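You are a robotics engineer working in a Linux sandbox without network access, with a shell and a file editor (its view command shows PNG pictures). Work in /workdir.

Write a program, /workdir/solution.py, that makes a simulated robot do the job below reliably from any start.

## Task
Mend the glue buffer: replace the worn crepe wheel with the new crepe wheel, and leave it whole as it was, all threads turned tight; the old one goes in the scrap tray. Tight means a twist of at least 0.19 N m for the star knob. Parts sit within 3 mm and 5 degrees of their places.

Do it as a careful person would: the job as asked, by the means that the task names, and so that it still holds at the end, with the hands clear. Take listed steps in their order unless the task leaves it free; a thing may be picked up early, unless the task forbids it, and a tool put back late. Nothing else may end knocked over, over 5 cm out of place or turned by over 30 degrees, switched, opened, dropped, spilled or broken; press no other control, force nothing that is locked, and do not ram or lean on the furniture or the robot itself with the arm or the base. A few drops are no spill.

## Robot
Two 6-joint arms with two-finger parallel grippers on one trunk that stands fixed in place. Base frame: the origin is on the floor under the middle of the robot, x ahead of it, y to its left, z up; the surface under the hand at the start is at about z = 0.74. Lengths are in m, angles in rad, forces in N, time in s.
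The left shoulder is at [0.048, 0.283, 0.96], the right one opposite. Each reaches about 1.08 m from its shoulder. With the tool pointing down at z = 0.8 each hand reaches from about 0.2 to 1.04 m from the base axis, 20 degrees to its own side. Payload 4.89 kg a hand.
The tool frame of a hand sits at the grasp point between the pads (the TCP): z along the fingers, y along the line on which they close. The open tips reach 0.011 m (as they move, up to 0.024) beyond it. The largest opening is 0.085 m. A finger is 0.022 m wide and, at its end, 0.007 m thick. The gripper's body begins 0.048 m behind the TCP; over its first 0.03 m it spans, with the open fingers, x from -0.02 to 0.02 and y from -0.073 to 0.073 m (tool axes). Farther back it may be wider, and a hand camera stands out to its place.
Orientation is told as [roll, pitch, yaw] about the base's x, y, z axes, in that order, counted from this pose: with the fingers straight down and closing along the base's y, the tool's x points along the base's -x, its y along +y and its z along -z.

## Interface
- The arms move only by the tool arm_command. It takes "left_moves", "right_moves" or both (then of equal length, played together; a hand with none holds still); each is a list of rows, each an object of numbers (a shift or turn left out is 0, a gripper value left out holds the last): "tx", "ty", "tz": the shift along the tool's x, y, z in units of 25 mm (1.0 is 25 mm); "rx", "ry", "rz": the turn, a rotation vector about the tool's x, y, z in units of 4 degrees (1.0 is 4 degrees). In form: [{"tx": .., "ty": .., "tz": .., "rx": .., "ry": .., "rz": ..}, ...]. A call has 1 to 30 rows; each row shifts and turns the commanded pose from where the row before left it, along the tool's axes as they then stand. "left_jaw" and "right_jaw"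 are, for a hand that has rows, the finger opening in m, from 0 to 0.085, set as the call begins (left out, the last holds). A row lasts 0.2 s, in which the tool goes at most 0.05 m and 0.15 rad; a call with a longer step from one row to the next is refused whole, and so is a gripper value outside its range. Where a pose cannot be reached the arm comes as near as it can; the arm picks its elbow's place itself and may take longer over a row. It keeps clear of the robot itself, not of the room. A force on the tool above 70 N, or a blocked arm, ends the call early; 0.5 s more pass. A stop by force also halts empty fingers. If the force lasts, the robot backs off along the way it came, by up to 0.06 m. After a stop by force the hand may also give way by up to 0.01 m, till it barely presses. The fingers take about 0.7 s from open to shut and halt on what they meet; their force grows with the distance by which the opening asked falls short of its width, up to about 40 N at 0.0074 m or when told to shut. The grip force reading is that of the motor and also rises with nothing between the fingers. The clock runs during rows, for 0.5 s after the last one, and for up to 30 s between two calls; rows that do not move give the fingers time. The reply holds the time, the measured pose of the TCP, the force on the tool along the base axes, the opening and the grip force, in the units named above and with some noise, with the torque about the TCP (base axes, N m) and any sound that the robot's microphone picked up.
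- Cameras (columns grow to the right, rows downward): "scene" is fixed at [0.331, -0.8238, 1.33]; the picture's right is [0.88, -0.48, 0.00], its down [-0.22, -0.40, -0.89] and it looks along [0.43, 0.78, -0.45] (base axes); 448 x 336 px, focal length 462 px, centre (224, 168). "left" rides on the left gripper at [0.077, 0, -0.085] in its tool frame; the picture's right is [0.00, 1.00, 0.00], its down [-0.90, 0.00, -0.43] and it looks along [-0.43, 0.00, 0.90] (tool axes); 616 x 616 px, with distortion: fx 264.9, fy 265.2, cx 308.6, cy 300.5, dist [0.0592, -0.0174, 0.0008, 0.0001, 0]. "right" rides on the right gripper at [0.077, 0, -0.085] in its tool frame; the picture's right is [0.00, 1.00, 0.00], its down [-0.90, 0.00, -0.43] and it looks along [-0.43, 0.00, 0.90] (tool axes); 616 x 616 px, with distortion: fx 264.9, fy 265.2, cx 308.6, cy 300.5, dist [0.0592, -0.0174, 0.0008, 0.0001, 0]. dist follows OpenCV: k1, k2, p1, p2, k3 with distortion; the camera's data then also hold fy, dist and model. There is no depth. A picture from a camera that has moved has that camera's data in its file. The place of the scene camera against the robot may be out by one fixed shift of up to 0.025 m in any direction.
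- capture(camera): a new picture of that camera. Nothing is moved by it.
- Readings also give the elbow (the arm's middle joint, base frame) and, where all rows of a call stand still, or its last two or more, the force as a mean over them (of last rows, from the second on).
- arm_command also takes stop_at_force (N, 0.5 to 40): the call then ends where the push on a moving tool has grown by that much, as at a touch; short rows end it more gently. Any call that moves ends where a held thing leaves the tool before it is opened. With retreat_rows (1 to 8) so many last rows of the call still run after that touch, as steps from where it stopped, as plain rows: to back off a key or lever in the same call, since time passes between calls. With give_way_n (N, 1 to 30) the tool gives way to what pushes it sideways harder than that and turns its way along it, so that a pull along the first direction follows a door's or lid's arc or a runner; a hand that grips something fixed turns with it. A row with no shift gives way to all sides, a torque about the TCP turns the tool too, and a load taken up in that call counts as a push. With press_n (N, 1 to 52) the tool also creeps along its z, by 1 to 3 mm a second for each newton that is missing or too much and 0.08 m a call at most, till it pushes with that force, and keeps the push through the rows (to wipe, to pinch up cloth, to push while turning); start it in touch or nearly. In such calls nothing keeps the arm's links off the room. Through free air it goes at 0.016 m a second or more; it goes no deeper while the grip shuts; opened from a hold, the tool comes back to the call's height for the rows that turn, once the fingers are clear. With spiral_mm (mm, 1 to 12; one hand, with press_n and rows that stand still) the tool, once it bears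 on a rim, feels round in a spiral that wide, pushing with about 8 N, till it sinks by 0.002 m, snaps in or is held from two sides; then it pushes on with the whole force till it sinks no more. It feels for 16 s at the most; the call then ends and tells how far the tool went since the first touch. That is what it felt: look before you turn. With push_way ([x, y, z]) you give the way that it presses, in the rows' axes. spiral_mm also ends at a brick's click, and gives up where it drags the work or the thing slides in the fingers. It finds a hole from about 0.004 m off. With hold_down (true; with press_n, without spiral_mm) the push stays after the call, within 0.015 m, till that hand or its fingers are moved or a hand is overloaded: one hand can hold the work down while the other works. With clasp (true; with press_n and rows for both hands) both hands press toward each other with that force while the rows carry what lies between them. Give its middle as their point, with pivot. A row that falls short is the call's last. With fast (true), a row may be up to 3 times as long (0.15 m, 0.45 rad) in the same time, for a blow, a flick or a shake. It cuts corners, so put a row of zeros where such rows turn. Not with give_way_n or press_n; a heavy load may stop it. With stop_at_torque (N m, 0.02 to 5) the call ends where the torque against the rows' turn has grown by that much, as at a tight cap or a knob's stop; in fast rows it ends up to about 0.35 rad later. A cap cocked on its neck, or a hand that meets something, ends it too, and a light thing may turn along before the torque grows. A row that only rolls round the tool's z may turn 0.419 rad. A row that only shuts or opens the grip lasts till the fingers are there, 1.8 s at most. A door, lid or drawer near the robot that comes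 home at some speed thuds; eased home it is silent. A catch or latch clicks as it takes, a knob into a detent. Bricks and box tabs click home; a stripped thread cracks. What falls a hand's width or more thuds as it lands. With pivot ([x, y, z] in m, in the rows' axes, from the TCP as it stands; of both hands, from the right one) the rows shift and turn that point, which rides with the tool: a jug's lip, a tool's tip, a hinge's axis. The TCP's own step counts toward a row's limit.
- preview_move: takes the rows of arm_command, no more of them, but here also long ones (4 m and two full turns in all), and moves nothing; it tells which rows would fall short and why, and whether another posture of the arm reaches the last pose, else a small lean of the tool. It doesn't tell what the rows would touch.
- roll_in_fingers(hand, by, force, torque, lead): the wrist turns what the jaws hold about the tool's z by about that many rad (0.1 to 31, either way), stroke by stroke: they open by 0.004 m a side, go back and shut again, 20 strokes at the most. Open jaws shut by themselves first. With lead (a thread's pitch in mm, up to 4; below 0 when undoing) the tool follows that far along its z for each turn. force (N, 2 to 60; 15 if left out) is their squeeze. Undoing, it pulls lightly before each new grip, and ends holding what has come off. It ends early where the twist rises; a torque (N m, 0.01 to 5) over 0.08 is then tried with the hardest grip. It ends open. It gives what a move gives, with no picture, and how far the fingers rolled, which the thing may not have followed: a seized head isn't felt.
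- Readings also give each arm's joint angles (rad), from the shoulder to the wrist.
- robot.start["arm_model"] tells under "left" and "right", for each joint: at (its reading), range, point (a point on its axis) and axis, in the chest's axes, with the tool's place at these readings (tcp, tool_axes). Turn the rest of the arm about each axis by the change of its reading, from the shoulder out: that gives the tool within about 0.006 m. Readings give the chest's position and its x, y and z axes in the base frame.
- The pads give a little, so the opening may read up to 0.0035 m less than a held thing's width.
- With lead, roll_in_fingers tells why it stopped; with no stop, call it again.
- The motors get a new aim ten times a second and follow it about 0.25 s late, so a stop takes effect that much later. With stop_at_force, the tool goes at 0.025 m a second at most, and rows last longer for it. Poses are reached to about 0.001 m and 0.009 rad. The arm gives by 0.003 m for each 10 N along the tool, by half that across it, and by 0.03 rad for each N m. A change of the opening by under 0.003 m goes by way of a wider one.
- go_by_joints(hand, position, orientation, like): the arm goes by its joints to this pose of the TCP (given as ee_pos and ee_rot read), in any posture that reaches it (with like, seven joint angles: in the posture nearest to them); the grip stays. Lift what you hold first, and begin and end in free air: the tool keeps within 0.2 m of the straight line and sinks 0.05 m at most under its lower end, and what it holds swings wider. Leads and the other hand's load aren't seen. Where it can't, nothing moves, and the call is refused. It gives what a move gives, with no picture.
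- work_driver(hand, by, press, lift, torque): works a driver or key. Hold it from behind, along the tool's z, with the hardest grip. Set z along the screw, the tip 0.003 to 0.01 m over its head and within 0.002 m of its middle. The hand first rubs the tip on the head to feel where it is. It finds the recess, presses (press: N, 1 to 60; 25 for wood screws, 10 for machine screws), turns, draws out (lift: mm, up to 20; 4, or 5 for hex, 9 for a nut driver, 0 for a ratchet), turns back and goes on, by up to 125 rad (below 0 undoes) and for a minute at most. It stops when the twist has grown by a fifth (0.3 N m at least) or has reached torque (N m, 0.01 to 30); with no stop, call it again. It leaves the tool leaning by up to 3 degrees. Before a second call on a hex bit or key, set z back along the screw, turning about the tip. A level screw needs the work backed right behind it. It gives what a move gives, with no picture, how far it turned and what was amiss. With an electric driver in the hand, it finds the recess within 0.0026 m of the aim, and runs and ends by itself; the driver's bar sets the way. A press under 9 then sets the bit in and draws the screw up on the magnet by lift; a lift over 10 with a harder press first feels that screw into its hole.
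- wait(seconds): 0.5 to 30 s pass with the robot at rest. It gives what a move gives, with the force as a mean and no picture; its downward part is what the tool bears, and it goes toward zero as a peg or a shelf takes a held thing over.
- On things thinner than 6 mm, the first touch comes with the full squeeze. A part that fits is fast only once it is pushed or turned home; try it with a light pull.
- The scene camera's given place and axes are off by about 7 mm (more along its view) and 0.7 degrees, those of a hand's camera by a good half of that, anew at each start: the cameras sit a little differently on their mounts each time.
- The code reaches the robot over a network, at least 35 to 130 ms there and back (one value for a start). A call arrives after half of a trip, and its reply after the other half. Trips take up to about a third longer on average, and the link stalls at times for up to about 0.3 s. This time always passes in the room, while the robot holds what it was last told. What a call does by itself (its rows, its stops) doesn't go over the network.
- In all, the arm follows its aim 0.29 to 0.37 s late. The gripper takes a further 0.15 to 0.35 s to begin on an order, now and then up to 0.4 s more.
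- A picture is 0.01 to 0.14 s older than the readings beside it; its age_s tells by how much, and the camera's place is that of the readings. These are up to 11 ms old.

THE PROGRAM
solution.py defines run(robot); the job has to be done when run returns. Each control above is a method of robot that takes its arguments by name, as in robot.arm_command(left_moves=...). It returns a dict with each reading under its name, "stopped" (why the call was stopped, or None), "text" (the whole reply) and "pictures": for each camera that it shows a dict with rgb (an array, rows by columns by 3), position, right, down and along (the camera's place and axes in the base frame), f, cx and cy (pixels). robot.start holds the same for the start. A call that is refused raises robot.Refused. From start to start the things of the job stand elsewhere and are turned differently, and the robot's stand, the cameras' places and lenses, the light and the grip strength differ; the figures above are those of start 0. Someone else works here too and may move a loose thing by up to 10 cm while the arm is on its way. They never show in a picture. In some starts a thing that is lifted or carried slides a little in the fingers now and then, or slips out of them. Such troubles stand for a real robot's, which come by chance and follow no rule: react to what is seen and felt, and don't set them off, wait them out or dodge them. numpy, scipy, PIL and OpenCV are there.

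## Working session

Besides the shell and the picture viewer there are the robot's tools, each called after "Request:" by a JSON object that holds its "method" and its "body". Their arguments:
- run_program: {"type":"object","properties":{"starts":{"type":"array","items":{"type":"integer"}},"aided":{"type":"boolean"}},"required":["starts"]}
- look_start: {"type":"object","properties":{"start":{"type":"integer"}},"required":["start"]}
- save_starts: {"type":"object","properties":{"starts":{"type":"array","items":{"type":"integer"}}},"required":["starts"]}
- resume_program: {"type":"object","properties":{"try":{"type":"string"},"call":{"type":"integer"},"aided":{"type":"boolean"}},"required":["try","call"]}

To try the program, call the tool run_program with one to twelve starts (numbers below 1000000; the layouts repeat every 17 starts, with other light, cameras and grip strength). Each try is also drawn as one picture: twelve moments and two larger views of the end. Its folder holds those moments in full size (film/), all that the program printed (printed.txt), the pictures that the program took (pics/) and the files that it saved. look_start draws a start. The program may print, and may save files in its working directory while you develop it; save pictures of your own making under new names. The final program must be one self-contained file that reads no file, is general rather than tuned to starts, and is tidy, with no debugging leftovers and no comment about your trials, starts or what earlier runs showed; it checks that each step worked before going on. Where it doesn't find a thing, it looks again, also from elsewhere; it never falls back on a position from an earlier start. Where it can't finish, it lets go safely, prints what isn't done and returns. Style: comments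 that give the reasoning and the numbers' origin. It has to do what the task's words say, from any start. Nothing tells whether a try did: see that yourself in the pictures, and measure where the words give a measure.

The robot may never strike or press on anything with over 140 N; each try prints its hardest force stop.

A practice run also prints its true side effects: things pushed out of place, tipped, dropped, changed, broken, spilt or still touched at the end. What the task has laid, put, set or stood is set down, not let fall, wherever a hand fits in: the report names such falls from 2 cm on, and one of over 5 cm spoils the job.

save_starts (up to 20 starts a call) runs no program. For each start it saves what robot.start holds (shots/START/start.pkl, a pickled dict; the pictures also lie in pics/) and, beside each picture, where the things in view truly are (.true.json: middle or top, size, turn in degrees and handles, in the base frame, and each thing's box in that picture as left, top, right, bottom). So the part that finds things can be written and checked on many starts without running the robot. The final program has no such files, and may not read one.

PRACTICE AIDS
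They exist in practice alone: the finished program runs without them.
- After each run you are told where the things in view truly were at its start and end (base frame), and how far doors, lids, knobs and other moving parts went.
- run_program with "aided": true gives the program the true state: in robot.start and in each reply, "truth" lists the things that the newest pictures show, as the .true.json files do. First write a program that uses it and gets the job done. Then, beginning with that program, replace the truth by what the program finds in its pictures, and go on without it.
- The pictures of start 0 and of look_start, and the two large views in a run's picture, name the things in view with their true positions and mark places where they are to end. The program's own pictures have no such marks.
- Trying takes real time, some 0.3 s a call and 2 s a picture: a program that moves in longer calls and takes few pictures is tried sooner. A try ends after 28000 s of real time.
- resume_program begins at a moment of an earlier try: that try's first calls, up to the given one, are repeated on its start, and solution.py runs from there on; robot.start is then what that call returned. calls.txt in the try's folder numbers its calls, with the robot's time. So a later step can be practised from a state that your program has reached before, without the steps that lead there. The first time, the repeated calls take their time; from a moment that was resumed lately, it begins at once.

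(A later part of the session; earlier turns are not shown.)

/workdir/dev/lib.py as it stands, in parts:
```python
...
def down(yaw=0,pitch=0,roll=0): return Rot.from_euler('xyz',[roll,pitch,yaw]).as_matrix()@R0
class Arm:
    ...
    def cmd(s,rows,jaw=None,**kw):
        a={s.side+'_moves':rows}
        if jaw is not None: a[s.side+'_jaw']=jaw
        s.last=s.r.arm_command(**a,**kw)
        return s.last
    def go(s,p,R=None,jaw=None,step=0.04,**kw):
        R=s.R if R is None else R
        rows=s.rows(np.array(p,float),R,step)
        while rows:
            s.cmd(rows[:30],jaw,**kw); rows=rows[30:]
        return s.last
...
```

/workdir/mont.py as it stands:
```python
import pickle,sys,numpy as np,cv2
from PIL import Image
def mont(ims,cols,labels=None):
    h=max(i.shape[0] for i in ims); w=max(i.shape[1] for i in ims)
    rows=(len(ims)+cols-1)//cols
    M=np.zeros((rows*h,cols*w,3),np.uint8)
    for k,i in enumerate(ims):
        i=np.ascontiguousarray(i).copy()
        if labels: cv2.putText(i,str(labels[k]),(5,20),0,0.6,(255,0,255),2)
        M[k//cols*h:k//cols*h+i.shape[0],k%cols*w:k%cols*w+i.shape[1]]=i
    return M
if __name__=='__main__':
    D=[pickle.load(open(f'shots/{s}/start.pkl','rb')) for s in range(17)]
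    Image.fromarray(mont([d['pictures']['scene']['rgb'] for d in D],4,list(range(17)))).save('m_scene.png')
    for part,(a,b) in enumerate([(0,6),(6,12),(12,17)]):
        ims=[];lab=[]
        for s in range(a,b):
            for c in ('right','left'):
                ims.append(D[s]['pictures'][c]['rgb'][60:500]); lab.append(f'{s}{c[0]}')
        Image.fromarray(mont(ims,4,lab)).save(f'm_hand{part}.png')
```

Request:
{"method": "run_program", "body": {"starts": [0], "aided": true}}

```text
start 0: the program ran to its end; ended at 126 s after 67 calls; force stops 0; side effects: buffer knob is still touched; picture: runs/004_start0/film.png
truly, at the start (base frame, m): new crepe wheel middle [0.657, -0.291, 0.76], turned -157.0 degrees; steel flange middle [0.7, -0.05, 0.886], turned -90.0 degrees; star knob middle [0.7, -0.05, 0.904], turned -90.0 degrees; worn crepe wheel middle [0.7, -0.05, 0.86], turned -90.0 degrees; scrap tray top [0.73, 0.222, 0.744], turned -53.0 degrees; scrap tray middle [0.73, 0.222, 0.757], turned -53.0 degrees
truly, at the end (base frame, m): new crepe wheel middle [0.657, -0.291, 0.76], turned -157.0 degrees; steel flange middle [0.7, -0.05, 0.886], turned -90.0 degrees; star knob middle [0.697, -0.05, 0.947], turned 151.0 degrees; worn crepe wheel middle [0.7, -0.05, 0.86], turned -90.0 degrees; scrap tray top [0.73, 0.222, 0.744], turned -53.0 degrees; scrap tray middle [0.73, 0.222, 0.757], turned -53.0 degrees; leaflet middle [0.944, -0.297, 0.873], turned -93.0 degrees; felt wheel middle [0.73, -0.42, 0.76], turned -80.0 degrees
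   star knob {'name': 'star knob', 'centre': [0.7, -0.05, 0.908], 'size': [0.038, 0.038, 0.024], 'yaw': 22.0, 'tilt': 0, 'foot_top_z': [0.896, 0.92]}
real 93.64150476455688
grip t 80.0 p [0.7, -0.0499, 0.9282] rot [0.007, -0.002, -2.091] F [2.2, -1.1, -0.2] T [-0.01, -0.04, -0.03] w 0.0375 g 39.7 stop None
turned t 83.0 p [0.7001, -0.0502, 0.929] rot [0.0, 0.007, 2.089] F [2.7, -1.7, 0.2] T [-0.05, 0.14, -0.03] w 0.0375 g 40.0 stop None
  pull [ 0.7001 -0.0502  0.929 ] [4.44, -0.7, -3.54]
back t 90.4 p [0.6996, -0.0499, 0.9291] rot [0.005, -0.002, -2.094] F [-0.2, 0.0, 0.5] T [0.02, 0.02, 0.02] w 0.0604 g 0.0 stop None
real 109.65976405143738
grip t 91.9 p [0.7, -0.0503, 0.9293] rot [0.007, -0.001, -2.096] F [2.1, -0.5, 1.3] T [-0.02, -0.05, 0.03] w 0.0349 g 40.4 stop None
turned t 94.9 p [0.6999, -0.0499, 0.9303] rot [0.0, 0.002, 2.091] F [4.8, -1.7, -0.6] T [0.07, 0.29, -0.03] w 0.0349 g 39.6 stop None
  pull [ 0.6999 -0.0498  0.9303] [5.75, -0.92, -2.16]
back t 101.8 p [0.699, -0.0504, 0.9306] rot [0.005, -0.004, -2.095] F [-0.8, -0.4, -0.1] T [0.01, 0.01, -0.01] w 0.0599 g 0.2 stop None
real 125.62270975112915
grip t 104.0 p [0.6994, -0.0507, 0.9308] rot [0.007, -0.004, -2.096] F [3.3, -0.8, 0.6] T [0.03, 0.02, 0.01] w 0.0376 g 39.2 stop None
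turned t 107.0 p [0.6995, -0.0496, 0.9316] rot [0.0, 0.0, 2.093] F [3.5, 2.5, 1.8] T [0.01, 0.25, -0.06] w 0.0376 g 39.5 stop None
  pull [ 0.6995 -0.0496  0.9316] [3.83, 2.73, -3.41]
back t 113.7 p [0.6988, -0.0506, 0.9314] rot [0.003, -0.002, -2.092] F [-0.8, -0.4, 0.3] T [0.01, -0.01, 0.0] w 0.0604 g 0.1 stop None
real 139.49276542663574
grip t 115.0 p [0.6996, -0.0509, 0.9314] rot [0.003, -0.002, -2.092] F [-0.3, 0.5, 0.0] T [-0.03, 0.01, -0.04] w 0.0376 g 39.4 stop None
turned t 118.0 p [0.6994, -0.0492, 0.9322] rot [0.002, 0.002, 2.099] F [1.1, 2.1, 2.0] T [-0.01, 0.25, -0.02] w 0.0376 g 39.7 stop None
  pull [ 0.6994 -0.0492  0.9322] [1.74, 3.75, -1.14]
    star knob {'name': 'star knob', 'centre': [0.7, -0.05, 0.912], 'size': [0.038, 0.038, 0.024], 'yaw': -97.0, 'tilt': 0, 'foot_top_z': [0.9, 0.924]}
 t 121.3 p [0.6995, -0.0503, 0.9738] rot [-0.004, 0.005, 2.098] F [-1.6, -0.2, -0.9] T [0.0, 0.04, 0.0] w 0.0364 g 40.0 stop None
 t 125.6 p [0.6985, -0.0501, 0.9744] rot [0.003, 0.0, -0.003] F [-0.1, 0.4, -0.5] T [0.02, 0.04, 0.02] w 0.0364 g 39.7 stop None
    star knob {'name': 'star knob', 'centre': [0.697, -0.05, 0.947], 'size': [0.038, 0.038, 0.024], 'yaw': 151.0, 'tilt': 0, 'foot_top_z': [0.935, 0.96]}
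```

```bash
cd /workdir; d=$(ls -d runs/* | tail -1); cat $d/printed.txt | cut -c1-400
```

```text
 t 2.4 p [0.7011, -0.0495, 0.977] rot [-0.002, 0.002, 0.0] F [0.3, -0.2, 0.3] T [0.03, 0.0, 0.02] w 0.0851 g 0.1 stop None
clock: 6.5 | right_ee_pos: [0.6984, -0.0507, 0.9751] | right_ee_rot: [-0.002, 0.0, -2.091] | right_force: [0.2, 0.0, 1.0] | right_torque: [0.01, 0.03, -0.01] | right_gripper_width: 0.0851 | right_grasp_force: 0.1 | right_joint angles: [0.34, 0.611, 0.0, 1.192, 1.803, 1.569, 2.433] | right joints allow a turn about the tool's z of: [0.524, -5.411]
 t 8.3 p [0.7013, -0.0497, 0.9208] rot [-0.002, 0.002, -2.1] F [0.1, 0.4, -0.1] T [0.01, 0.0, -0.03] w 0.0605 g 0.0 stop None
 t 9.3 p [0.7003, -0.0492, 0.9219] rot [0.007, 0.002, -2.091] F [-0.3, -0.5, 0.0] T [0.02, -0.01, 0.03] w 0.0605 g 0.0 stop None
grip t 11.5 p [0.7003, -0.0491, 0.9219] rot [0.009, 0.002, -2.091] F [-1.3, -0.2, 0.0] T [-0.03, 0.0, 0.0] w 0.0365 g 39.9 stop None
  crack t 13.4 p [0.7001, -0.0495, 0.922] rot [0.007, 0.002, -2.063] F [-2.2, -1.2, 0.0] T [0.01, 0.05, -0.1] w 0.0365 g 39.6 stop None
  crack t 14.3 p [0.7001, -0.0495, 0.9221] rot [0.005, 0.002, -2.024] F [0.4, -0.4, -2.6] T [0.04, 0.01, -0.01] w 0.0358 g 39.4 stop None
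  crack t 15.3 p [0.7002, -0.0493, 0.9222] rot [0.005, 0.002, -1.995] F [-0.3, 0.5, -0.3] T [0.01, 0.0, -0.16] w 0.0359 g 39.9 stop None
  crack t 16.3 p [0.7002, -0.0493, 0.9222] rot [0.005, 0.002, -1.965] F [-0.6, 0.2, -0.2] T [-0.02, -0.05, -0.34] w 0.0359 g 39.7 stop None
  crack t 17.2 p [0.7001, -0.0494, 0.9222] rot [0.007, 0.003, -1.93] F [4.1, 2.6, -1.0] T [-0.02, 0.05, -0.33] w 0.0359 g 40.2 stop None
  crack t 18.2 p [0.7001, -0.0494, 0.9223] rot [0.007, 0.003, -1.897] F [1.5, 3.0, -1.0] T [-0.01, 0.03, -0.31] w 0.0359 g 39.3 stop None
turned t 20.9 p [0.7001, -0.0508, 0.923] rot [0.002, 0.002, 2.096] F [2.2, -2.1, 0.2] T [0.01, 0.25, -0.05] w 0.0351 g 39.8 stop None
  pull [ 0.7001 -0.0507  0.923 ] [4.61, -0.47, -6.23]
back t 29.7 p [0.6988, -0.0511, 0.9234] rot [0.006, 0.003, -2.094] F [-0.2, -0.4, -0.5] T [-0.02, 0.01, 0.04] w 0.0606 g 0.0 stop None
    star knob {'name': 'star knob', 'centre': [0.7, -0.05, 0.905], 'size': [0.038, 0.038, 0.024], 'yaw': 144.0, 'tilt': 0, 'foot_top_z': [0.893, 0.917]}
real 38.69260096549988
grip t 32.0 p [0.6993, -0.0514, 0.9235] rot [0.007, 0.002, -2.094] F [3.2, -0.6, 0.5] T [-0.02, 0.06, 0.0] w 0.0375 g 39.9 stop None
turned t 35.0 p [0.6994, -0.0491, 0.9244] rot [0.002, -0.002, 2.093] F [2.4, 3.0, 1.3] T [0.06, 0.21, -0.05] w 0.0375 g 39.6 stop None
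  pull [ 0.6994 -0.0491  0.9244] [4.04, 2.75, -3.01]
back t 41.8 p [0.6989, -0.05, 0.9239] rot [0.006, 0.0, -2.095] F [-0.8, -0.4, -0.2] T [0.02, 0.0, 0.0] w 0.0605 g 0.0 stop None
real 51.795793771743774
grip t 43.3 p [0.6995, -0.0504, 0.9242] rot [0.007, 0.0, -2.094] F [2.3, -1.4, -0.1] T [-0.04, -0.05, 0.04] w 0.0376 g 39.4 stop None
turned t 46.3 p [0.6996, -0.0495, 0.9251] rot [0.002, 0.004, 2.087] F [3.2, -0.8, 0.5] T [-0.01, 0.15, -0.05] w 0.0376 g 39.7 stop None
  pull [ 0.6996 -0.0495  0.9251] [4.41, -0.62, -3.87]
back t 53.5 p [0.6994, -0.0505, 0.9253] rot [0.003, -0.002, -2.092] F [0.2, 0.2, 0.6] T [0.05, 0.0, 0.01] w 0.0604 g 0.1 stop None
real 62.701733350753784
grip t 55.5 p [0.6996, -0.0508, 0.9256] rot [0.005, 0.0, -2.092] F [1.9, -0.9, 0.2] T [0.0, -0.05, 0.04] w 0.0353 g 39.6 stop None
turned t 58.4 p [0.6994, -0.0495, 0.9265] rot [0.0, -0.002, 2.091] F [3.9, 2.1, -0.2] T [0.04, 0.05, -0.03] w 0.0353 g 40.2 stop None
  pull [ 0.6993 -0.0495  0.9265] [4.2, 3.53, -2.36]
back t 65.8 p [0.6991, -0.0496, 0.9267] rot [0.002, 0.0, -2.095] F [0.2, -0.1, -0.1] T [0.03, 0.0, -0.01] w 0.0599 g 0.0 stop None
real 77.36132979393005
grip t 68.0 p [0.6995, -0.0502, 0.9268] rot [0.007, 0.002, -2.096] F [3.6, -0.8, -0.6] T [0.04, 0.05, -0.01] w 0.0374 g 39.3 stop None
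turned t 71.0 p [0.6997, -0.0499, 0.9276] rot [0.002, 0.001, 2.091] F [5.6, 1.9, -1.1] T [-0.02, 0.23, -0.03] w 0.0374 g 39.5 stop None
  pull [ 0.6997 -0.0499  0.9276] [4.01, -0.34, -3.37]
back t 77.7 p [0.699, -0.0494, 0.9281] rot [0.005, -0.002, -2.091] F [0.6, -0.4, -0.3] T [0.02, 0.0, 0.0] w 0.0603 g 0.1 stop None
    star knob {'name': 'star knob', 'centre': [0.7, -0.05, 0.908], 'size': [0.038, 0.038, 0.024], 'yaw': 22.0, 'tilt': 0, 'foot_top_z': [0.896, 0.92]}
real 93.64150476455688
grip t 80.0 p [0.7, -0.0499, 0.9282] rot [0.007, -0.002, -2.091] F [2.2, -1.1, -0.2] T [-0.01, -0.04, -0.03] w 0.0375 g 39.7 stop None
turned t 83.0 p [0.7001, -0.0502, 0.929] rot [0.0, 0.007, 2.089] F [2.7, -1.7, 0.2] T [-0.05, 0.14, -0.03] w 0.0375 g 40.0 stop None
  pull [ 0.7001 -0.0502  0.929 ] [4.44, -0.7, -3.54]
back t 90.4 p [0.6996, -0.0499, 0.9291] rot [0.005, -0.002, -2.094] F [-0.2, 0.0, 0.5] T [0.02, 0.02, 0.02] w 0.0604 g 0.0 stop None
real 109.65976405143738
grip t 91.9 p [0.7, -0.0503, 0.9293] rot [0.007, -0.001, -2.096] F [2.1, -0.5, 1.3] T [-0.02, -0.05, 0.03] w 0.0349 g 40.4 stop None
turned t 94.9 p [0.6999, -0.0499, 0.9303] rot [0.0, 0.002, 2.091] F [4.8, -1.7, -0.6] T [0.07, 0.29, -0.03] w 0.0349 g 39.6 stop None
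  pull [ 0.6999 -0.0498  0.9303] [5.75, -0.92, -2.16]
back t 101.8 p [0.699, -0.0504, 0.9306] rot [0.005, -0.004, -2.095] F [-0.8, -0.4, -0.1] T [0.01, 0.01, -0.01] w 0.0599 g 0.2 stop None
real 125.62270975112915
grip t 104.0 p [0.6994, -0.0507, 0.9308] rot [0.007, -0.004, -2.096] F [3.3, -0.8, 0.6] T [0.03, 0.02, 0.01] w 0.0376 g 39.2 stop None
turned t 107.0 p [0.6995, -0.0496, 0.9316] rot [0.0, 0.0, 2.093] F [3.5, 2.5, 1.8] T [0.01, 0.25, -0.06] w 0.0376 g 39.5 stop None
  pull [ 0.6995 -0.0496  0.9316] [3.83, 2.73, -3.41]
back t 113.7 p [0.6988, -0.0506, 0.9314] rot [0.003, -0.002, -2.092] F [-0.8, -0.4, 0.3] T [0.01, -0.01, 0.0] w 0.0604 g 0.1 stop None
real 139.49276542663574
grip t 115.0 p [0.6996, -0.0509, 0.9314] rot [0.003, -0.002, -2.092] F [-0.3, 0.5, 0.0] T [-0.03, 0.01, -0.04] w 0.0376 g 39.4 stop None
turned t 118.0 p [0.6994, -0.0492, 0.9322] rot [0.002, 0.002, 2.099] F [1.1, 2.1, 2.0] T [-0.01, 0.25, -0.02] w 0.0376 g 39.7 stop None
  pull [ 0.6994 -0.0492  0.9322] [1.74, 3.75, -1.14]
    star knob {'name': 'star knob', 'centre': [0.7, -0.05, 0.912], 'size': [0.038, 0.038, 0.024], 'yaw': -97.0, 'tilt': 0, 'foot_top_z': [0.9, 0.924]}
 t 121.3 p [0.6995, -0.0503, 0.9738] rot [-0.004, 0.005, 2.098] F [-1.6, -0.2, -0.9] T [0.0, 0.04, 0.0] w 0.0364 g 40.0 stop None
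 t 125.6 p [0.6985, -0.0501, 0.9744] rot [0.003, 0.0, -0.003] F [-0.1, 0.4, -0.5] T [0.02, 0.04, 0.02] w 0.0364 g 39.7 stop None
    star knob {'name': 'star knob', 'centre': [0.697, -0.05, 0.947], 'size': [0.038, 0.038, 0.024], 'yaw': 151.0, 'tilt': 0, 'foot_top_z': [0.935, 0.96]}
```

```bash
cd /workdir; ls runs/004_start0/pics; tail -12 runs/004_start0/calls.txt; python3 - <<'E'
from mont import *
import glob
fs=sorted(glob.glob('runs/004_start0/pics/*right.png'))
ims=[np.array(Image.open(f).convert('RGB').crop((158,180,458,480)).resize((750,750),Image.LANCZOS)) for f in fs[-2:]]
ims=[(255*(i/255.)**0.6).astype(np.uint8) for i in ims]
Image.fromarray(mont(ims,2,[f[-13:] for f in fs[-2:]])).save('a.png')
E
```

```text
000_left.json
000_left.png
000_right.json
000_right.png
000_scene.json
000_scene.png
021_right.json
021_right.png
054_right.json
054_right.png
083_right.json
083_right.png
087_right.json
087_right.png
56 107.0 s arm_command
57 108.5 s arm_command
58 109.4 s arm_command
59 110.8 s arm_command
60 113.7 s arm_command
61 115.0 s arm_command
62 118.0 s arm_command
63 119.5 s arm_command
64 119.6 s capture
65 121.3 s arm_command
66 125.6 s arm_command
67 125.6 s capture
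```

View /workdir/a.png

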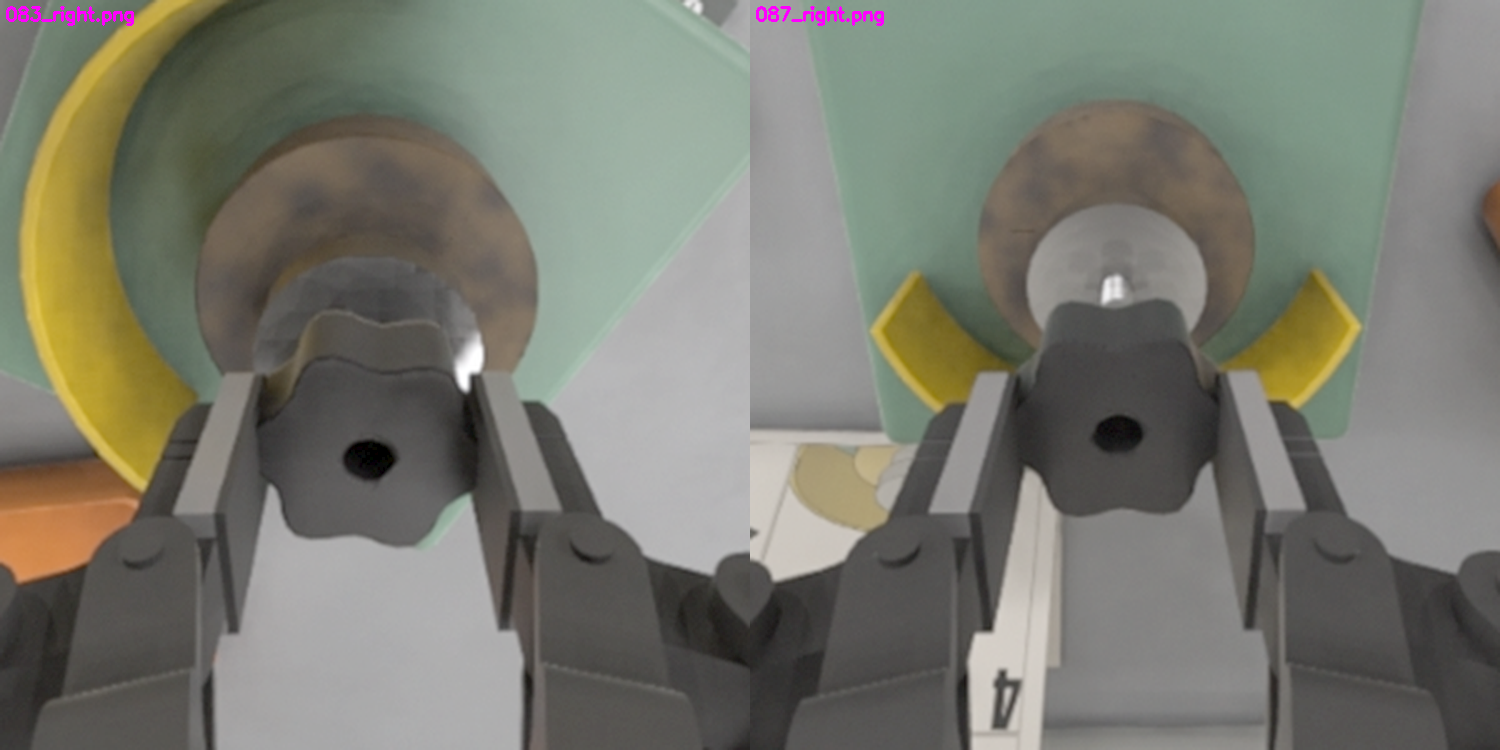

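```bash
cd /workdir; cat > dev/explore4.py <<'E'
def run(robot):
    A=Arm(robot,'right')
    k=np.array([0.7,-0.05,0.916])
    A.go(k+[0,0,0.10],down(0,0)); A.cmd([{}]); p0=A.p; c=np.zeros(3)
    def st(d,n,extra=0):
        nonlocal c
        for i in range(n):
            A.cmd([{'tx':-d[0]/25,'ty':d[1]/25,'tz':-d[2]/25}]+[{}]*extra); c=c+d
            print(np.round(c,2),'err',np.round((A.p-p0)*1000-c,2),A.last['right_ee_rot'],A.last['right_joint angles'])
        print()
    st(np.array([0.25,0,0]),10); st(np.array([-0.25,0,0]),10)
    st(np.array([0,0.25,0]),10); st(np.array([0,-0.25,0]),10)
    st(np.array([0,0,-4.]),10); st(np.array([0,0,4.]),10,2)
    st(np.array([0,0,-0.02]),6)
E
cat dev/lib.py dev/explore4.py > solution.py
```

```text
(no output)
```

Request:
{"method": "run_program", "body": {"starts": [0]}}

```text
start 0: the program ran to its end; ended at 69 s after 68 calls; force stops 0; side effects: none; picture: runs/005_start0/film.png
truly, at the start (base frame, m): new crepe wheel middle [0.657, -0.291, 0.76], turned -157.0 degrees; steel flange middle [0.7, -0.05, 0.886], turned -90.0 degrees; star knob middle [0.7, -0.05, 0.904], turned -90.0 degrees; worn crepe wheel middle [0.7, -0.05, 0.86], turned -90.0 degrees; scrap tray top [0.73, 0.222, 0.744], turned -53.0 degrees; scrap tray middle [0.73, 0.222, 0.757], turned -53.0 degrees
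truly, at the end (base frame, m): new crepe wheel middle [0.657, -0.291, 0.76], turned -157.0 degrees; steel flange middle [0.7, -0.05, 0.886], turned -90.0 degrees; star knob middle [0.7, -0.05, 0.904], turned -90.0 degrees; worn crepe wheel middle [0.7, -0.05, 0.86], turned -90.0 degrees; scrap tray top [0.73, 0.222, 0.744], turned -53.0 degrees; scrap tray middle [0.73, 0.222, 0.757], turned -53.0 degrees; leaflet middle [0.944, -0.297, 0.873], turned -93.0 degrees
99, 0.0, 1.129, 1.726, 1.571, 0.342]
[  0.   0. -12.] err [-1.4  0.2 -0.2] [0.0, 0.0, 0.0] [0.342, 0.6, 0.0, 1.136, 1.737, 1.571, 0.342]
[  0.   0. -16.] err [-1.6  0.3 -0.3] [0.0, 0.0, 0.0] [0.342, 0.602, 0.0, 1.145, 1.745, 1.571, 0.342]
[  0.   0. -20.] err [-2.   0.4 -0.5] [0.0, 0.0, 0.0] [0.342, 0.604, 0.0, 1.152, 1.756, 1.571, 0.342]
[  0.   0. -24.] err [-1.5  0.1  0.6] [0.0, 0.0, 0.0] [0.342, 0.606, 0.0, 1.157, 1.763, 1.571, 0.342]
[  0.   0. -28.] err [-1.5  0.2  0.6] [0.0, 0.0, 0.0] [0.342, 0.607, 0.0, 1.164, 1.772, 1.571, 0.342]
[  0.   0. -32.] err [-1.5  0.2  0.2] [0.0, 0.0, 0.0] [0.342, 0.609, 0.0, 1.171, 1.78, 1.571, 0.342]
[  0.   0. -36.] err [-0.2  0.6  0.6] [0.0, 0.0, 0.0] [0.342, 0.614, 0.0, 1.173, 1.787, 1.571, 0.342]
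[  0.   0. -40.] err [-0.7  0.2 -0.6] [0.0, 0.0, 0.0] [0.342, 0.616, 0.0, 1.183, 1.799, 1.571, 0.342]

[  0.   0. -36.] err [-0.6  0.2 -0.6] [0.0, 0.0, 0.0] [0.342, 0.614, 0.0, 1.176, 1.791, 1.571, 0.342]
[  0.   0. -32.] err [-1.7  0.6 -0.6] [0.0, 0.0, 0.0] [0.344, 0.611, 0.0, 1.173, 1.784, 1.571, 0.344]
[  0.   0. -28.] err [-1.5  0.8 -0.3] [0.0, 0.0, 0.0] [0.344, 0.609, 0.0, 1.164, 1.773, 1.571, 0.344]
[  0.   0. -24.] err [-0.5  0.2 -0.4] [0.0, 0.0, 0.0] [0.342, 0.607, 0.0, 1.155, 1.763, 1.571, 0.342]
[  0.   0. -20.] err [-0.7  0.2 -0.2] [0.0, 0.0, 0.0] [0.342, 0.606, 0.0, 1.148, 1.754, 1.571, 0.342]
[  0.   0. -16.] err [-1.6  0.6 -0.3] [0.0, 0.0, 0.0] [0.344, 0.602, 0.0, 1.143, 1.745, 1.571, 0.344]
[  0.   0. -12.] err [-1.6  0.7 -0. ] [0.0, 0.0, 0.0] [0.344, 0.6, 0.0, 1.136, 1.737, 1.571, 0.344]
[ 0.  0. -8.] err [-1.7 -0.5 -0.6] [0.0, 0.0, 0.0] [0.342, 0.597, 0.0, 1.131, 1.73, 1.571, 0.342]
[ 0.  0. -4.] err [-1.2  0.2 -0.9] [0.0, 0.0, 0.0] [0.342, 0.599, 0.0, 1.121, 1.719, 1.571, 0.342]
[0. 0. 0.] err [-1.1  0.2 -0.7] [0.0, 0.0, 0.0] [0.342, 0.597, 0.0, 1.112, 1.709, 1.571, 0.342]

[ 0.    0.   -0.02] err [-1.1   0.2  -0.78] [0.0, 0.0, 0.0] [0.342, 0.597, 0.0, 1.112, 1.709, 1.571, 0.342]
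[ 0.    0.   -0.04] err [-1.1   0.2  -0.76] [0.0, 0.0, 0.0] [0.342, 0.597, 0.0, 1.112, 1.709, 1.571, 0.342]
[ 0.    0.   -0.06] err [-1.1   0.2  -0.74] [0.0, 0.0, 0.0] [0.342, 0.597, 0.0, 1.112, 1.709, 1.571, 0.342]
[ 0.    0.   -0.08] err [-1.1   0.2  -0.72] [0.0, 0.0, 0.0] [0.342, 0.597, 0.0, 1.112, 1.709, 1.571, 0.342]
[ 0.   0.  -0.1] err [-1.1  0.2 -0.7] [0.0, 0.0, 0.0] [0.342, 0.597, 0.0, 1.112, 1.709, 1.571, 0.342]
[ 0.    0.   -0.12] err [-1.1   0.2  -0.68] [0.0, 0.0, 0.0] [0.342, 0.597, 0.0, 1.112, 1.709, 1.571, 0.342]
```

```bash
cd /workdir; d=$(ls -d runs/* | tail -1); cat $d/printed.txt | cut -c1-400
```

```text
[0.25 0.   0.  ] err [-0.25  0.    0.1 ] [0.0, 0.0, 0.0] [0.342, 0.599, 0.0, 1.107, 1.705, 1.571, 0.342]
[0.5 0.  0. ] err [-0.5  0.   0.1] [0.0, 0.0, 0.0] [0.342, 0.599, 0.0, 1.107, 1.705, 1.571, 0.342]
[0.75 0.   0.  ] err [-0.75  0.    0.1 ] [0.0, 0.0, 0.0] [0.342, 0.599, 0.0, 1.107, 1.705, 1.571, 0.342]
[1. 0. 0.] err [-0.4  1.2  0. ] [0.0, 0.0, 0.0] [0.342, 0.6, 0.0, 1.103, 1.703, 1.571, 0.342]
[1.25 0.   0.  ] err [-0.65  1.1   0.  ] [0.0, 0.0, 0.0] [0.342, 0.6, 0.0, 1.103, 1.703, 1.571, 0.342]
[1.5 0.  0. ] err [-0.9  1.1  0. ] [0.0, 0.0, 0.0] [0.342, 0.6, 0.0, 1.103, 1.703, 1.571, 0.342]
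[1.75 0.   0.  ] err [-1.15  1.1   0.  ] [0.0, 0.0, 0.0] [0.342, 0.6, 0.0, 1.103, 1.703, 1.571, 0.342]
[2. 0. 0.] err [-1.4  1.1  0. ] [0.0, 0.0, 0.0] [0.342, 0.6, 0.0, 1.103, 1.703, 1.571, 0.342]
[2.25 0.   0.  ] err [-0.95  0.2   0.4 ] [0.0, 0.0, 0.0] [0.34, 0.602, 0.0, 1.101, 1.703, 1.571, 0.342]
[2.5 0.  0. ] err [-1.2  0.2  0.4] [0.0, 0.0, 0.0] [0.342, 0.602, 0.0, 1.101, 1.703, 1.571, 0.342]

[2.25 0.   0.  ] err [-0.95  0.2   0.4 ] [0.0, 0.0, 0.0] [0.342, 0.602, 0.0, 1.101, 1.703, 1.571, 0.342]
[2. 0. 0.] err [-0.7  0.2  0.4] [0.0, 0.0, 0.0] [0.342, 0.602, 0.0, 1.101, 1.703, 1.571, 0.342]
[1.75 0.   0.  ] err [-1.45  0.1   0.3 ] [0.0, 0.0, 0.0] [0.342, 0.6, 0.0, 1.105, 1.705, 1.571, 0.342]
[1.5 0.  0. ] err [-1.1  0.1  0.1] [0.0, 0.0, 0.0] [0.342, 0.6, 0.0, 1.105, 1.705, 1.571, 0.342]
[1.25 0.   0.  ] err [-0.85  0.1   0.2 ] [0.0, 0.0, 0.0] [0.342, 0.6, 0.0, 1.105, 1.705, 1.571, 0.342]
[1. 0. 0.] err [-1.2  0.6  0.2] [0.0, 0.0, 0.0] [0.342, 0.599, 0.0, 1.107, 1.705, 1.571, 0.342]
[0.75 0.   0.  ] err [-0.95  0.5   0.2 ] [0.0, 0.0, 0.0] [0.342, 0.599, 0.0, 1.107, 1.705, 1.571, 0.342]
[0.5 0.  0. ] err [-1.2 -0.3  0. ] [0.0, 0.0, 0.0] [0.342, 0.597, 0.0, 1.112, 1.707, 1.571, 0.342]
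[0.25 0.   0.  ] err [-0.95 -0.2   0.1 ] [0.0, 0.0, 0.0] [0.342, 0.597, 0.0, 1.11, 1.707, 1.571, 0.342]
[0. 0. 0.] err [-0.7 -0.2  0.1] [0.0, 0.0, 0.0] [0.342, 0.597, 0.0, 1.11, 1.707, 1.571, 0.342]

[0.   0.25 0.  ] err [-0.7  -0.45  0.  ] [0.0, 0.0, 0.0] [0.342, 0.597, 0.0, 1.11, 1.707, 1.571, 0.342]
[0.  0.5 0. ] err [-0.3  0.   0.2] [0.0, 0.0, 0.0] [0.342, 0.599, 0.0, 1.107, 1.705, 1.571, 0.342]
[0.   0.75 0.  ] err [-0.3  -0.25  0.1 ] [0.0, 0.0, 0.0] [0.342, 0.599, 0.0, 1.107, 1.705, 1.571, 0.342]
[0. 1. 0.] err [-1.3  0.2 -0.2] [0.0, 0.0, 0.0] [0.344, 0.597, 0.0, 1.11, 1.707, 1.571, 0.344]
[0.   1.25 0.  ] err [-1.3  -0.05 -0.1 ] [0.0, 0.0, 0.0] [0.344, 0.597, 0.0, 1.11, 1.707, 1.571, 0.344]
[0.  1.5 0. ] err [-1.3 -0.3 -0.1] [0.0, 0.0, 0.0] [0.344, 0.597, 0.0, 1.11, 1.707, 1.571, 0.344]
[0.   1.75 0.  ] err [-1.3  -0.55 -0.1 ] [0.0, 0.0, 0.0] [0.344, 0.597, 0.0, 1.11, 1.707, 1.571, 0.344]
[0. 2. 0.] err [-1.3 -0.8 -0.1] [0.0, 0.0, 0.0] [0.344, 0.597, 0.0, 1.11, 1.707, 1.571, 0.344]
[0.   2.25 0.  ] err [-0.7  -0.25  0.1 ] [0.0, 0.0, 0.0] [0.344, 0.6, 0.0, 1.105, 1.705, 1.571, 0.346]
[0.  2.5 0. ] err [-0.7 -0.6  0. ] [0.0, 0.0, 0.0] [0.344, 0.6, 0.0, 1.107, 1.705, 1.571, 0.346]

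[0.   2.25 0.  ] err [-0.7  -0.35  0.1 ] [0.0, 0.0, 0.0] [0.344, 0.6, 0.0, 1.107, 1.705, 1.571, 0.344]
[0. 2. 0.] err [-1.2 -0.9  0. ] [0.0, 0.0, 0.0] [0.344, 0.597, 0.0, 1.11, 1.707, 1.571, 0.344]
[0.   1.75 0.  ] err [-1.3  -0.65  0.1 ] [0.0, 0.0, 0.0] [0.344, 0.597, 0.0, 1.11, 1.707, 1.571, 0.344]
[0.  1.5 0. ] err [-1.2 -0.4  0.1] [0.0, 0.0, 0.0] [0.344, 0.597, 0.0, 1.11, 1.707, 1.571, 0.344]
[0.   1.25 0.  ] err [-1.1  -0.15 -1.1 ] [0.0, 0.0, 0.0] [0.344, 0.599, 0.0, 1.112, 1.709, 1.571, 0.344]
[0. 1. 0.] err [-1.1  0.   0. ] [0.0, 0.0, 0.0] [0.344, 0.597, 0.0, 1.11, 1.707, 1.571, 0.344]
[0.   0.75 0.  ] err [-1.    0.35 -1.  ] [0.0, 0.0, 0.0] [0.344, 0.599, 0.0, 1.112, 1.709, 1.571, 0.344]
[0.  0.5 0. ] err [-1.   0.6 -1. ] [0.0, 0.0, 0.0] [0.344, 0.599, 0.0, 1.112, 1.709, 1.571, 0.344]
[0.   0.25 0.  ] err [-1.    0.85 -1.  ] [0.0, 0.0, 0.0] [0.344, 0.599, 0.0, 1.112, 1.709, 1.571, 0.344]
[0. 0. 0.] err [-1.   1.1 -0.9] [0.0, 0.0, 0.0] [0.344, 0.599, 0.0, 1.112, 1.709, 1.571, 0.344]

[ 0.  0. -4.] err [-1.1  1.1  0.1] [0.0, 0.0, 0.0] [0.344, 0.599, 0.0, 1.117, 1.716, 1.571, 0.344]
[ 0.  0. -8.] err [-1.5  0.1 -0.1] [0.0, 0.0, 0.0] [0.342, 0.599, 0.0, 1.129, 1.726, 1.571, 0.342]
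[  0.   0. -12.] err [-1.4  0.2 -0.2] [0.0, 0.0, 0.0] [0.342, 0.6, 0.0, 1.136, 1.737, 1.571, 0.342]
[  0.   0. -16.] err [-1.6  0.3 -0.3] [0.0, 0.0, 0.0] [0.342, 0.602, 0.0, 1.145, 1.745, 1.571, 0.342]
[  0.   0. -20.] err [-2.   0.4 -0.5] [0.0, 0.0, 0.0] [0.342, 0.604, 0.0, 1.152, 1.756, 1.571, 0.342]
[  0.   0. -24.] err [-1.5  0.1  0.6] [0.0, 0.0, 0.0] [0.342, 0.606, 0.0, 1.157, 1.763, 1.571, 0.342]
[  0.   0. -28.] err [-1.5  0.2  0.6] [0.0, 0.0, 0.0] [0.342, 0.607, 0.0, 1.164, 1.772, 1.571, 0.342]
[  0.   0. -32.] err [-1.5  0.2  0.2] [0.0, 0.0, 0.0] [0.342, 0.609, 0.0, 1.171, 1.78, 1.571, 0.342]
[  0.   0. -36.] err [-0.2  0.6  0.6] [0.0, 0.0, 0.0] [0.342, 0.614, 0.0, 1.173, 1.787, 1.571, 0.342]
[  0.   0. -40.] err [-0.7  0.2 -0.6] [0.0, 0.0, 0.0] [0.342, 0.616, 0.0, 1.183, 1.799, 1.571, 0.342]

[  0.   0. -36.] err [-0.6  0.2 -0.6] [0.0, 0.0, 0.0] [0.342, 0.614, 0.0, 1.176, 1.791, 1.571, 0.342]
[  0.   0. -32.] err [-1.7  0.6 -0.6] [0.0, 0.0, 0.0] [0.344, 0.611, 0.0, 1.173, 1.784, 1.571, 0.344]
[  0.   0. -28.] err [-1.5  0.8 -0.3] [0.0, 0.0, 0.0] [0.344, 0.609, 0.0, 1.164, 1.773, 1.571, 0.344]
[  0.   0. -24.] err [-0.5  0.2 -0.4] [0.0, 0.0, 0.0] [0.342, 0.607, 0.0, 1.155, 1.763, 1.571, 0.342]
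[  0.   0. -20.] err [-0.7  0.2 -0.2] [0.0, 0.0, 0.0] [0.342, 0.606, 0.0, 1.148, 1.754, 1.571, 0.342]
[  0.   0. -16.] err [-1.6  0.6 -0.3] [0.0, 0.0, 0.0] [0.344, 0.602, 0.0, 1.143, 1.745, 1.571, 0.344]
[  0.   0. -12.] err [-1.6  0.7 -0. ] [0.0, 0.0, 0.0] [0.344, 0.6, 0.0, 1.136, 1.737, 1.571, 0.344]
[ 0.  0. -8.] err [-1.7 -0.5 -0.6] [0.0, 0.0, 0.0] [0.342, 0.597, 0.0, 1.131, 1.73, 1.571, 0.342]
[ 0.  0. -4.] err [-1.2  0.2 -0.9] [0.0, 0.0, 0.0] [0.342, 0.599, 0.0, 1.121, 1.719, 1.571, 0.342]
[0. 0. 0.] err [-1.1  0.2 -0.7] [0.0, 0.0, 0.0] [0.342, 0.597, 0.0, 1.112, 1.709, 1.571, 0.342]

[ 0.    0.   -0.02] err [-1.1   0.2  -0.78] [0.0, 0.0, 0.0] [0.342, 0.597, 0.0, 1.112, 1.709, 1.571, 0.342]
[ 0.    0.   -0.04] err [-1.1   0.2  -0.76] [0.0, 0.0, 0.0] [0.342, 0.597, 0.0, 1.112, 1.709, 1.571, 0.342]
[ 0.    0.   -0.06] err [-1.1   0.2  -0.74] [0.0, 0.0, 0.0] [0.342, 0.597, 0.0, 1.112, 1.709, 1.571, 0.342]
[ 0.    0.   -0.08] err [-1.1   0.2  -0.72] [0.0, 0.0, 0.0] [0.342, 0.597, 0.0, 1.112, 1.709, 1.571, 0.342]
[ 0.   0.  -0.1] err [-1.1  0.2 -0.7] [0.0, 0.0, 0.0] [0.342, 0.597, 0.0, 1.112, 1.709, 1.571, 0.342]
[ 0.    0.   -0.12] err [-1.1   0.2  -0.68] [0.0, 0.0, 0.0] [0.342, 0.597, 0.0, 1.112, 1.709, 1.571, 0.342]
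```

```bash
cd /workdir; cat > dev/lib.py <<'E'
import numpy as np, cv2, pickle, time
from scipy.spatial.transform import Rotation as Rot
R0=np.diag([-1.,1.,-1.])
def rpy2R(rpy): return Rot.from_euler('xyz',rpy).as_matrix()@R0
def down(yaw=0,pitch=0,roll=0): return Rot.from_euler('z',yaw).as_matrix()@Rot.from_euler('xy',[roll,pitch]).as_matrix()@R0
def tips(w): return 0.011+np.sqrt(0.0571**2-(0.03706-(0.085-w)/2)**2)-0.0434
class Arm:
    def __init__(s,robot,side):
        s.r=robot; s.side=side; s.last=robot.start; s.sync()
    def sync(s): s.pc=s.p; s.Rc=s.R
    @property
    def p(s): return np.array(s.last[s.side+'_ee_pos'])
    @property
    def R(s): return rpy2R(s.last[s.side+'_ee_rot'])
    @property
    def F(s): return np.array(s.last.get(s.side+'_mean force',s.last[s.side+'_force']))
    @property
    def w(s): return s.last[s.side+'_gripper_width']
    def rows(s,p,R,step=0.04,rstep=0.13):
        p0,Ra=s.pc,s.Rc
        rv=Rot.from_matrix(Ra.T@R).as_rotvec()
        n=max(1,int(np.ceil(max(np.linalg.norm(p-p0)/step,np.linalg.norm(rv)/rstep))))
        out=[]
        for i in range(n):
            Ri=Ra@Rot.from_rotvec(rv*i/n).as_matrix()
            t=Ri.T@(p-p0)/n/0.025; r=np.degrees(rv/n)/4
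            out.append(dict(tx=t[0],ty=t[1],tz=t[2],rx=r[0],ry=r[1],rz=r[2]))
        return [{k:float(v) for k,v in r.items()} for r in out]
    def cmd(s,rows,jaw=None,**kw):
        a={s.side+'_moves':rows}
        if jaw is not None: a[s.side+'_jaw']=jaw
        s.last=s.r.arm_command(**a,**kw)
        for r in rows:
            s.pc=s.pc+s.Rc@np.array([r.get(k,0) for k in ('tx','ty','tz')])*0.025
            s.Rc=s.Rc@Rot.from_rotvec(np.radians(4)*np.array([r.get(k,0) for k in ('rx','ry','rz')])).as_matrix()
        if s.last['stopped'] or 'press_n' in kw: s.sync()
        return s.last
    def go(s,p,R=None,jaw=None,step=0.04,still=0,**kw):
        R=s.Rc if R is None else R
        rows=s.rows(np.array(p,float),R,step)+[{}]*still
        while rows:
            s.cmd(rows[:30],jaw,**kw); rows=rows[30:]
            if s.last['stopped']: break
        return s.last
    def turn(s,ang,dz=0,jaw=None,step=0.4,still=0,**kw):
        n=int(np.ceil(abs(ang)/step))
        return s.cmd([{'rz':float(np.degrees(ang/n)/4),'tz':float(dz/n/0.025)}]*n+[{}]*still,jaw,**kw)
    def show(s,tag=''):
        l=s.last;h=s.side
        print(tag,'t',l['clock'],'p',l[h+'_ee_pos'],'e',np.round((s.p-s.pc)*1000,1),'rot',l[h+'_ee_rot'],'F',l.get(h+'_mean force',l[h+'_force']),'T',l[h+'_torque'],'w',l[h+'_gripper_width'],'g',l[h+'_grasp_force'],'stop',l['stopped'],extra(l))
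def extra(l):
    return {k:v for k,v in l.items() if not k.startswith(('left','right','chest')) and k not in('text','stopped','clock','truth','pictures')} or ''
def truth(rep,name):
    for t in rep['truth']:
        if t['name']==name and 'centre' in t: return t
def tr(robot,*names,cam='right'):
    r=robot.capture(camera=cam)
    for n in names:
        t=truth(r,n); print('   ',n,t and (t['centre'],t['yaw'],t['tilt']))
    return r
E
cat > dev/explore5.py <<'E'
def run(robot):
    A=Arm(robot,'right')
    k=np.array([0.7,-0.05,0.916])
    A.go(k+[0,0,0.06],down(0,0)); A.show()
    y0=np.radians(-150)
    A.go(k+[0,0,0.06],down(y0,0)); A.show()
    z=0.922
    A.go([0.7,-0.05,z],jaw=0.052); A.show()
    for i in range(20):
        A.cmd([{}],jaw=0.0); A.show('grip')
        A.turn(-5*np.pi/3,-0.00125*5/6)
        A.show('turned')
        if i>=5:
            z0=A.p[2]
            A.cmd([{'tz':-0.12},{},{}]); A.show('  pull')
            if A.p[2]-z0>0.0015: break
            A.cmd([{'tz':0.12}]);
        A.cmd([{}],jaw=0.052)
        A.turn(5*np.pi/3,0)
    tr(robot,'star knob')
    A.go(A.pc+[0,0,0.04],step=0.01);A.show()
    A.turn(np.radians(150));A.show()
    tr(robot,'star knob')
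    A.go([0.55,-0.15,0.97]);A.show()
    A.go([0.55,-0.15,0.785]);A.show()
    A.go([0.55,-0.15,0.76],step=0.002,stop_at_force=3);A.show('touch');print(A.last['text'])
    A.cmd([{},{},{}]);A.show()
    A.cmd([{}],jaw=0.06);A.show()
    A.go([0.55,-0.15,0.80],down(0),still=1);A.show();tr(robot,'star knob')
    A.go([0.55,-0.15,0.95],jaw=0.07);A.show()
    A.go([0.75,-0.05,0.945],still=1);A.show();tr(robot,'steel flange')
    A.go([0.70,-0.05,0.945],still=1);A.show();tr(robot,'steel flange')
    A.go([0.70,-0.05,0.882+tips(0.048)],still=1);A.show();tr(robot,'steel flange')
    A.cmd([{}],jaw=0.0); A.show('grip');tr(robot,'steel flange')
    A.go(A.pc+[0,0,0.04],step=0.005,still=3);A.show();tr(robot,'steel flange')
    A.go([0.55,-0.05,0.95]);A.show()
    A.go([0.55,-0.05,0.775]);A.show()
    A.go([0.55,-0.05,0.75],step=0.002,stop_at_force=3);A.show('touch')
    A.cmd([{}],jaw=0.07);A.show()
    A.go([0.55,-0.05,0.80],down(0),still=1);A.show();tr(robot,'steel flange')
    A.go([0.55,-0.05,0.95],jaw=0.06);A.show()
    A.go([0.75,-0.05,0.945],still=1);A.show();tr(robot,'worn crepe wheel')
    A.go([0.70,-0.05,0.945],still=1);A.show()
    A.go([0.70,-0.05,0.868+tips(0.038)],still=1);A.show();tr(robot,'worn crepe wheel')
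    A.cmd([{}],jaw=0.0); A.show('grip');tr(robot,'worn crepe wheel')
    for i in range(4):
        A.go(A.pc+[0,0,0.02],step=0.005,still=3);A.show()
    tr(robot,'worn crepe wheel')
    A.go([0.52,0.08,0.97]);A.show()
    A.go([0.52,0.08,0.805]);A.show()
    A.go([0.52,0.08,0.78],step=0.002,stop_at_force=3);A.show('touch')
    A.cmd([{}],jaw=0.06);A.show()
    A.go([0.52,0.08,0.83],down(0),still=1);A.show();tr(robot,'worn crepe wheel')
    A.go([0.52,0.08,0.95],jaw=0.085);A.show()
    A.go([0.76,-0.05,0.935],still=1);A.show();tr(robot)
    A.go([0.70,-0.05,0.935],still=1);A.show();tr(robot)
    A.go([0.70,-0.05,0.89],still=1);A.show();tr(robot)
    A.go([0.66,-0.05,0.88],down(0,-0.6),still=1);A.show();tr(robot)
    A.go([0.66,-0.05,0.95],down(0,0),still=1);A.show()
E
cat dev/lib.py dev/explore5.py > solution.py
```

```text
(no output)
```

Request:
{"method": "run_program", "body": {"starts": [0], "aided": true}}

```text
start 0: the program ran to its end; ended at 167 s after 95 calls; force stops 0; side effects: none; picture: runs/006_start0/film.png
truly, at the start (base frame, m): new crepe wheel middle [0.657, -0.291, 0.76], turned -157.0 degrees; steel flange middle [0.7, -0.05, 0.886], turned -90.0 degrees; star knob middle [0.7, -0.05, 0.904], turned -90.0 degrees; worn crepe wheel middle [0.7, -0.05, 0.86], turned -90.0 degrees; scrap tray top [0.73, 0.222, 0.744], turned -53.0 degrees; scrap tray middle [0.73, 0.222, 0.757], turned -53.0 degrees
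truly, at the end (base frame, m): new crepe wheel middle [0.657, -0.291, 0.76], turned -157.0 degrees; steel flange middle [0.55, -0.049, 0.746], turned -90.0 degrees; star knob middle [0.55, -0.15, 0.752], turned 8.0 degrees; worn crepe wheel middle [0.519, 0.081, 0.76], turned -90.0 degrees; scrap tray top [0.73, 0.222, 0.744], turned -53.0 degrees; scrap tray middle [0.73, 0.222, 0.757], turned -53.0 degrees; leaflet middle [0.944, -0.297, 0.873], turned -93.0 degrees; felt wheel middle [0.73, -0.42, 0.76], turned -80.0 degrees
 -0.0507, 0.9308] e [-0.1 -0.7 -0.3] rot [0.0, -0.007, -0.005] F [-0.03, -0.22, -1.57] T [0.02, -0.02, -0.02] w 0.038 g 39.9 stop None 
 t 145.0 p [0.7, -0.051, 0.9513] e [ 0.  -1.   0.2] rot [0.0, -0.007, -0.005] F [0.09, -0.27, -1.52] T [-0.02, 0.0, 0.02] w 0.038 g 40.3 stop None 
 t 147.4 p [0.6997, -0.0512, 0.9708] e [-0.3 -1.2 -0.3] rot [0.0, -0.007, -0.005] F [-0.3, -0.08, -1.22] T [0.0, 0.0, -0.01] w 0.038 g 39.7 stop None 
    worn crepe wheel ([0.699, -0.051, 0.941], -90.0, 0)
 t 149.4 p [0.5208, 0.0796, 0.9705] e [ 0.8 -0.4  0.5] rot [0.0, -0.007, -0.005] F [-0.1, 0.8, -2.0] T [-0.01, -0.02, 0.0] w 0.038 g 40.1 stop None 
 t 151.2 p [0.5193, 0.0798, 0.8042] e [-0.7 -0.2 -0.8] rot [0.0, -0.007, -0.005] F [0.4, -0.6, -2.5] T [0.0, 0.01, 0.04] w 0.038 g 39.9 stop None 
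touch t 153.7 p [0.52, 0.0806, 0.7898] e [0. 0. 0.] rot [0.0, -0.007, -0.005] F [0.5, 0.1, 0.5] T [0.02, 0.07, 0.02] w 0.038 g 39.5 stop stopped in row 10 (right hand): the force on the tool changed by as much as was asked; the commanded pose now lies on the row's line, as far along as the tool got {'stopped in row 10 (right hand)': "the force on the tool changed by as much as was asked; the commanded pose now lies on the row's line, as far along as the tool got"}
 t 155.0 p [0.52, 0.0806, 0.7898] e [0. 0. 0.] rot [0.0, -0.007, -0.005] F [0.05, -0.18, 0.06] T [0.02, 0.0, -0.02] w 0.0602 g 0.1 stop None 
 t 156.3 p [0.5198, 0.0787, 0.8287] e [-0.2 -1.3 -1.3] rot [-0.003, 0.007, 0.004] F [0.5, 0.1, -0.6] T [0.01, -0.02, 0.0] w 0.0602 g 0.0 stop None 
    worn crepe wheel ([0.519, 0.081, 0.76], -90.0, 0)
 t 157.7 p [0.5205, 0.0783, 0.9476] e [ 0.5 -1.7 -2.4] rot [-0.004, 0.005, 0.003] F [-1.1, -0.3, -1.1] T [-0.01, -0.02, -0.02] w 0.085 g 0.2 stop None 
 t 160.1 p [0.7594, -0.0504, 0.9356] e [-0.6 -0.4  0.6] rot [-0.003, 0.007, 0.003] F [0.4, -1.2, 0.1] T [-0.01, -0.01, 0.02] w 0.085 g 0.1 stop None 
 t 161.5 p [0.6996, -0.0504, 0.9338] e [-0.4 -0.4 -1.2] rot [-0.004, 0.005, 0.004] F [0.5, 0.3, -0.2] T [-0.04, 0.02, -0.04] w 0.085 g 0.1 stop None 
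 t 162.9 p [0.7006, -0.0498, 0.8895] e [ 0.6  0.2 -0.5] rot [-0.003, 0.007, 0.004] F [0.3, -0.4, -0.7] T [0.01, 0.02, 0.0] w 0.085 g 0.0 stop None 
 t 164.9 p [0.6599, -0.0504, 0.8794] e [-0.1 -0.4 -0.6] rot [0.002, -0.599, 0.003] F [-0.1, -1.0, -0.2] T [0.01, -0.02, -0.04] w 0.085 g 0.1 stop None 
 t 166.9 p [0.6607, -0.0496, 0.9508] e [0.7 0.4 0.8] rot [-0.004, 0.003, 0.005] F [0.0, -0.1, -0.8] T [-0.01, -0.02, 0.01] w 0.085 g 0.1 stop None
```

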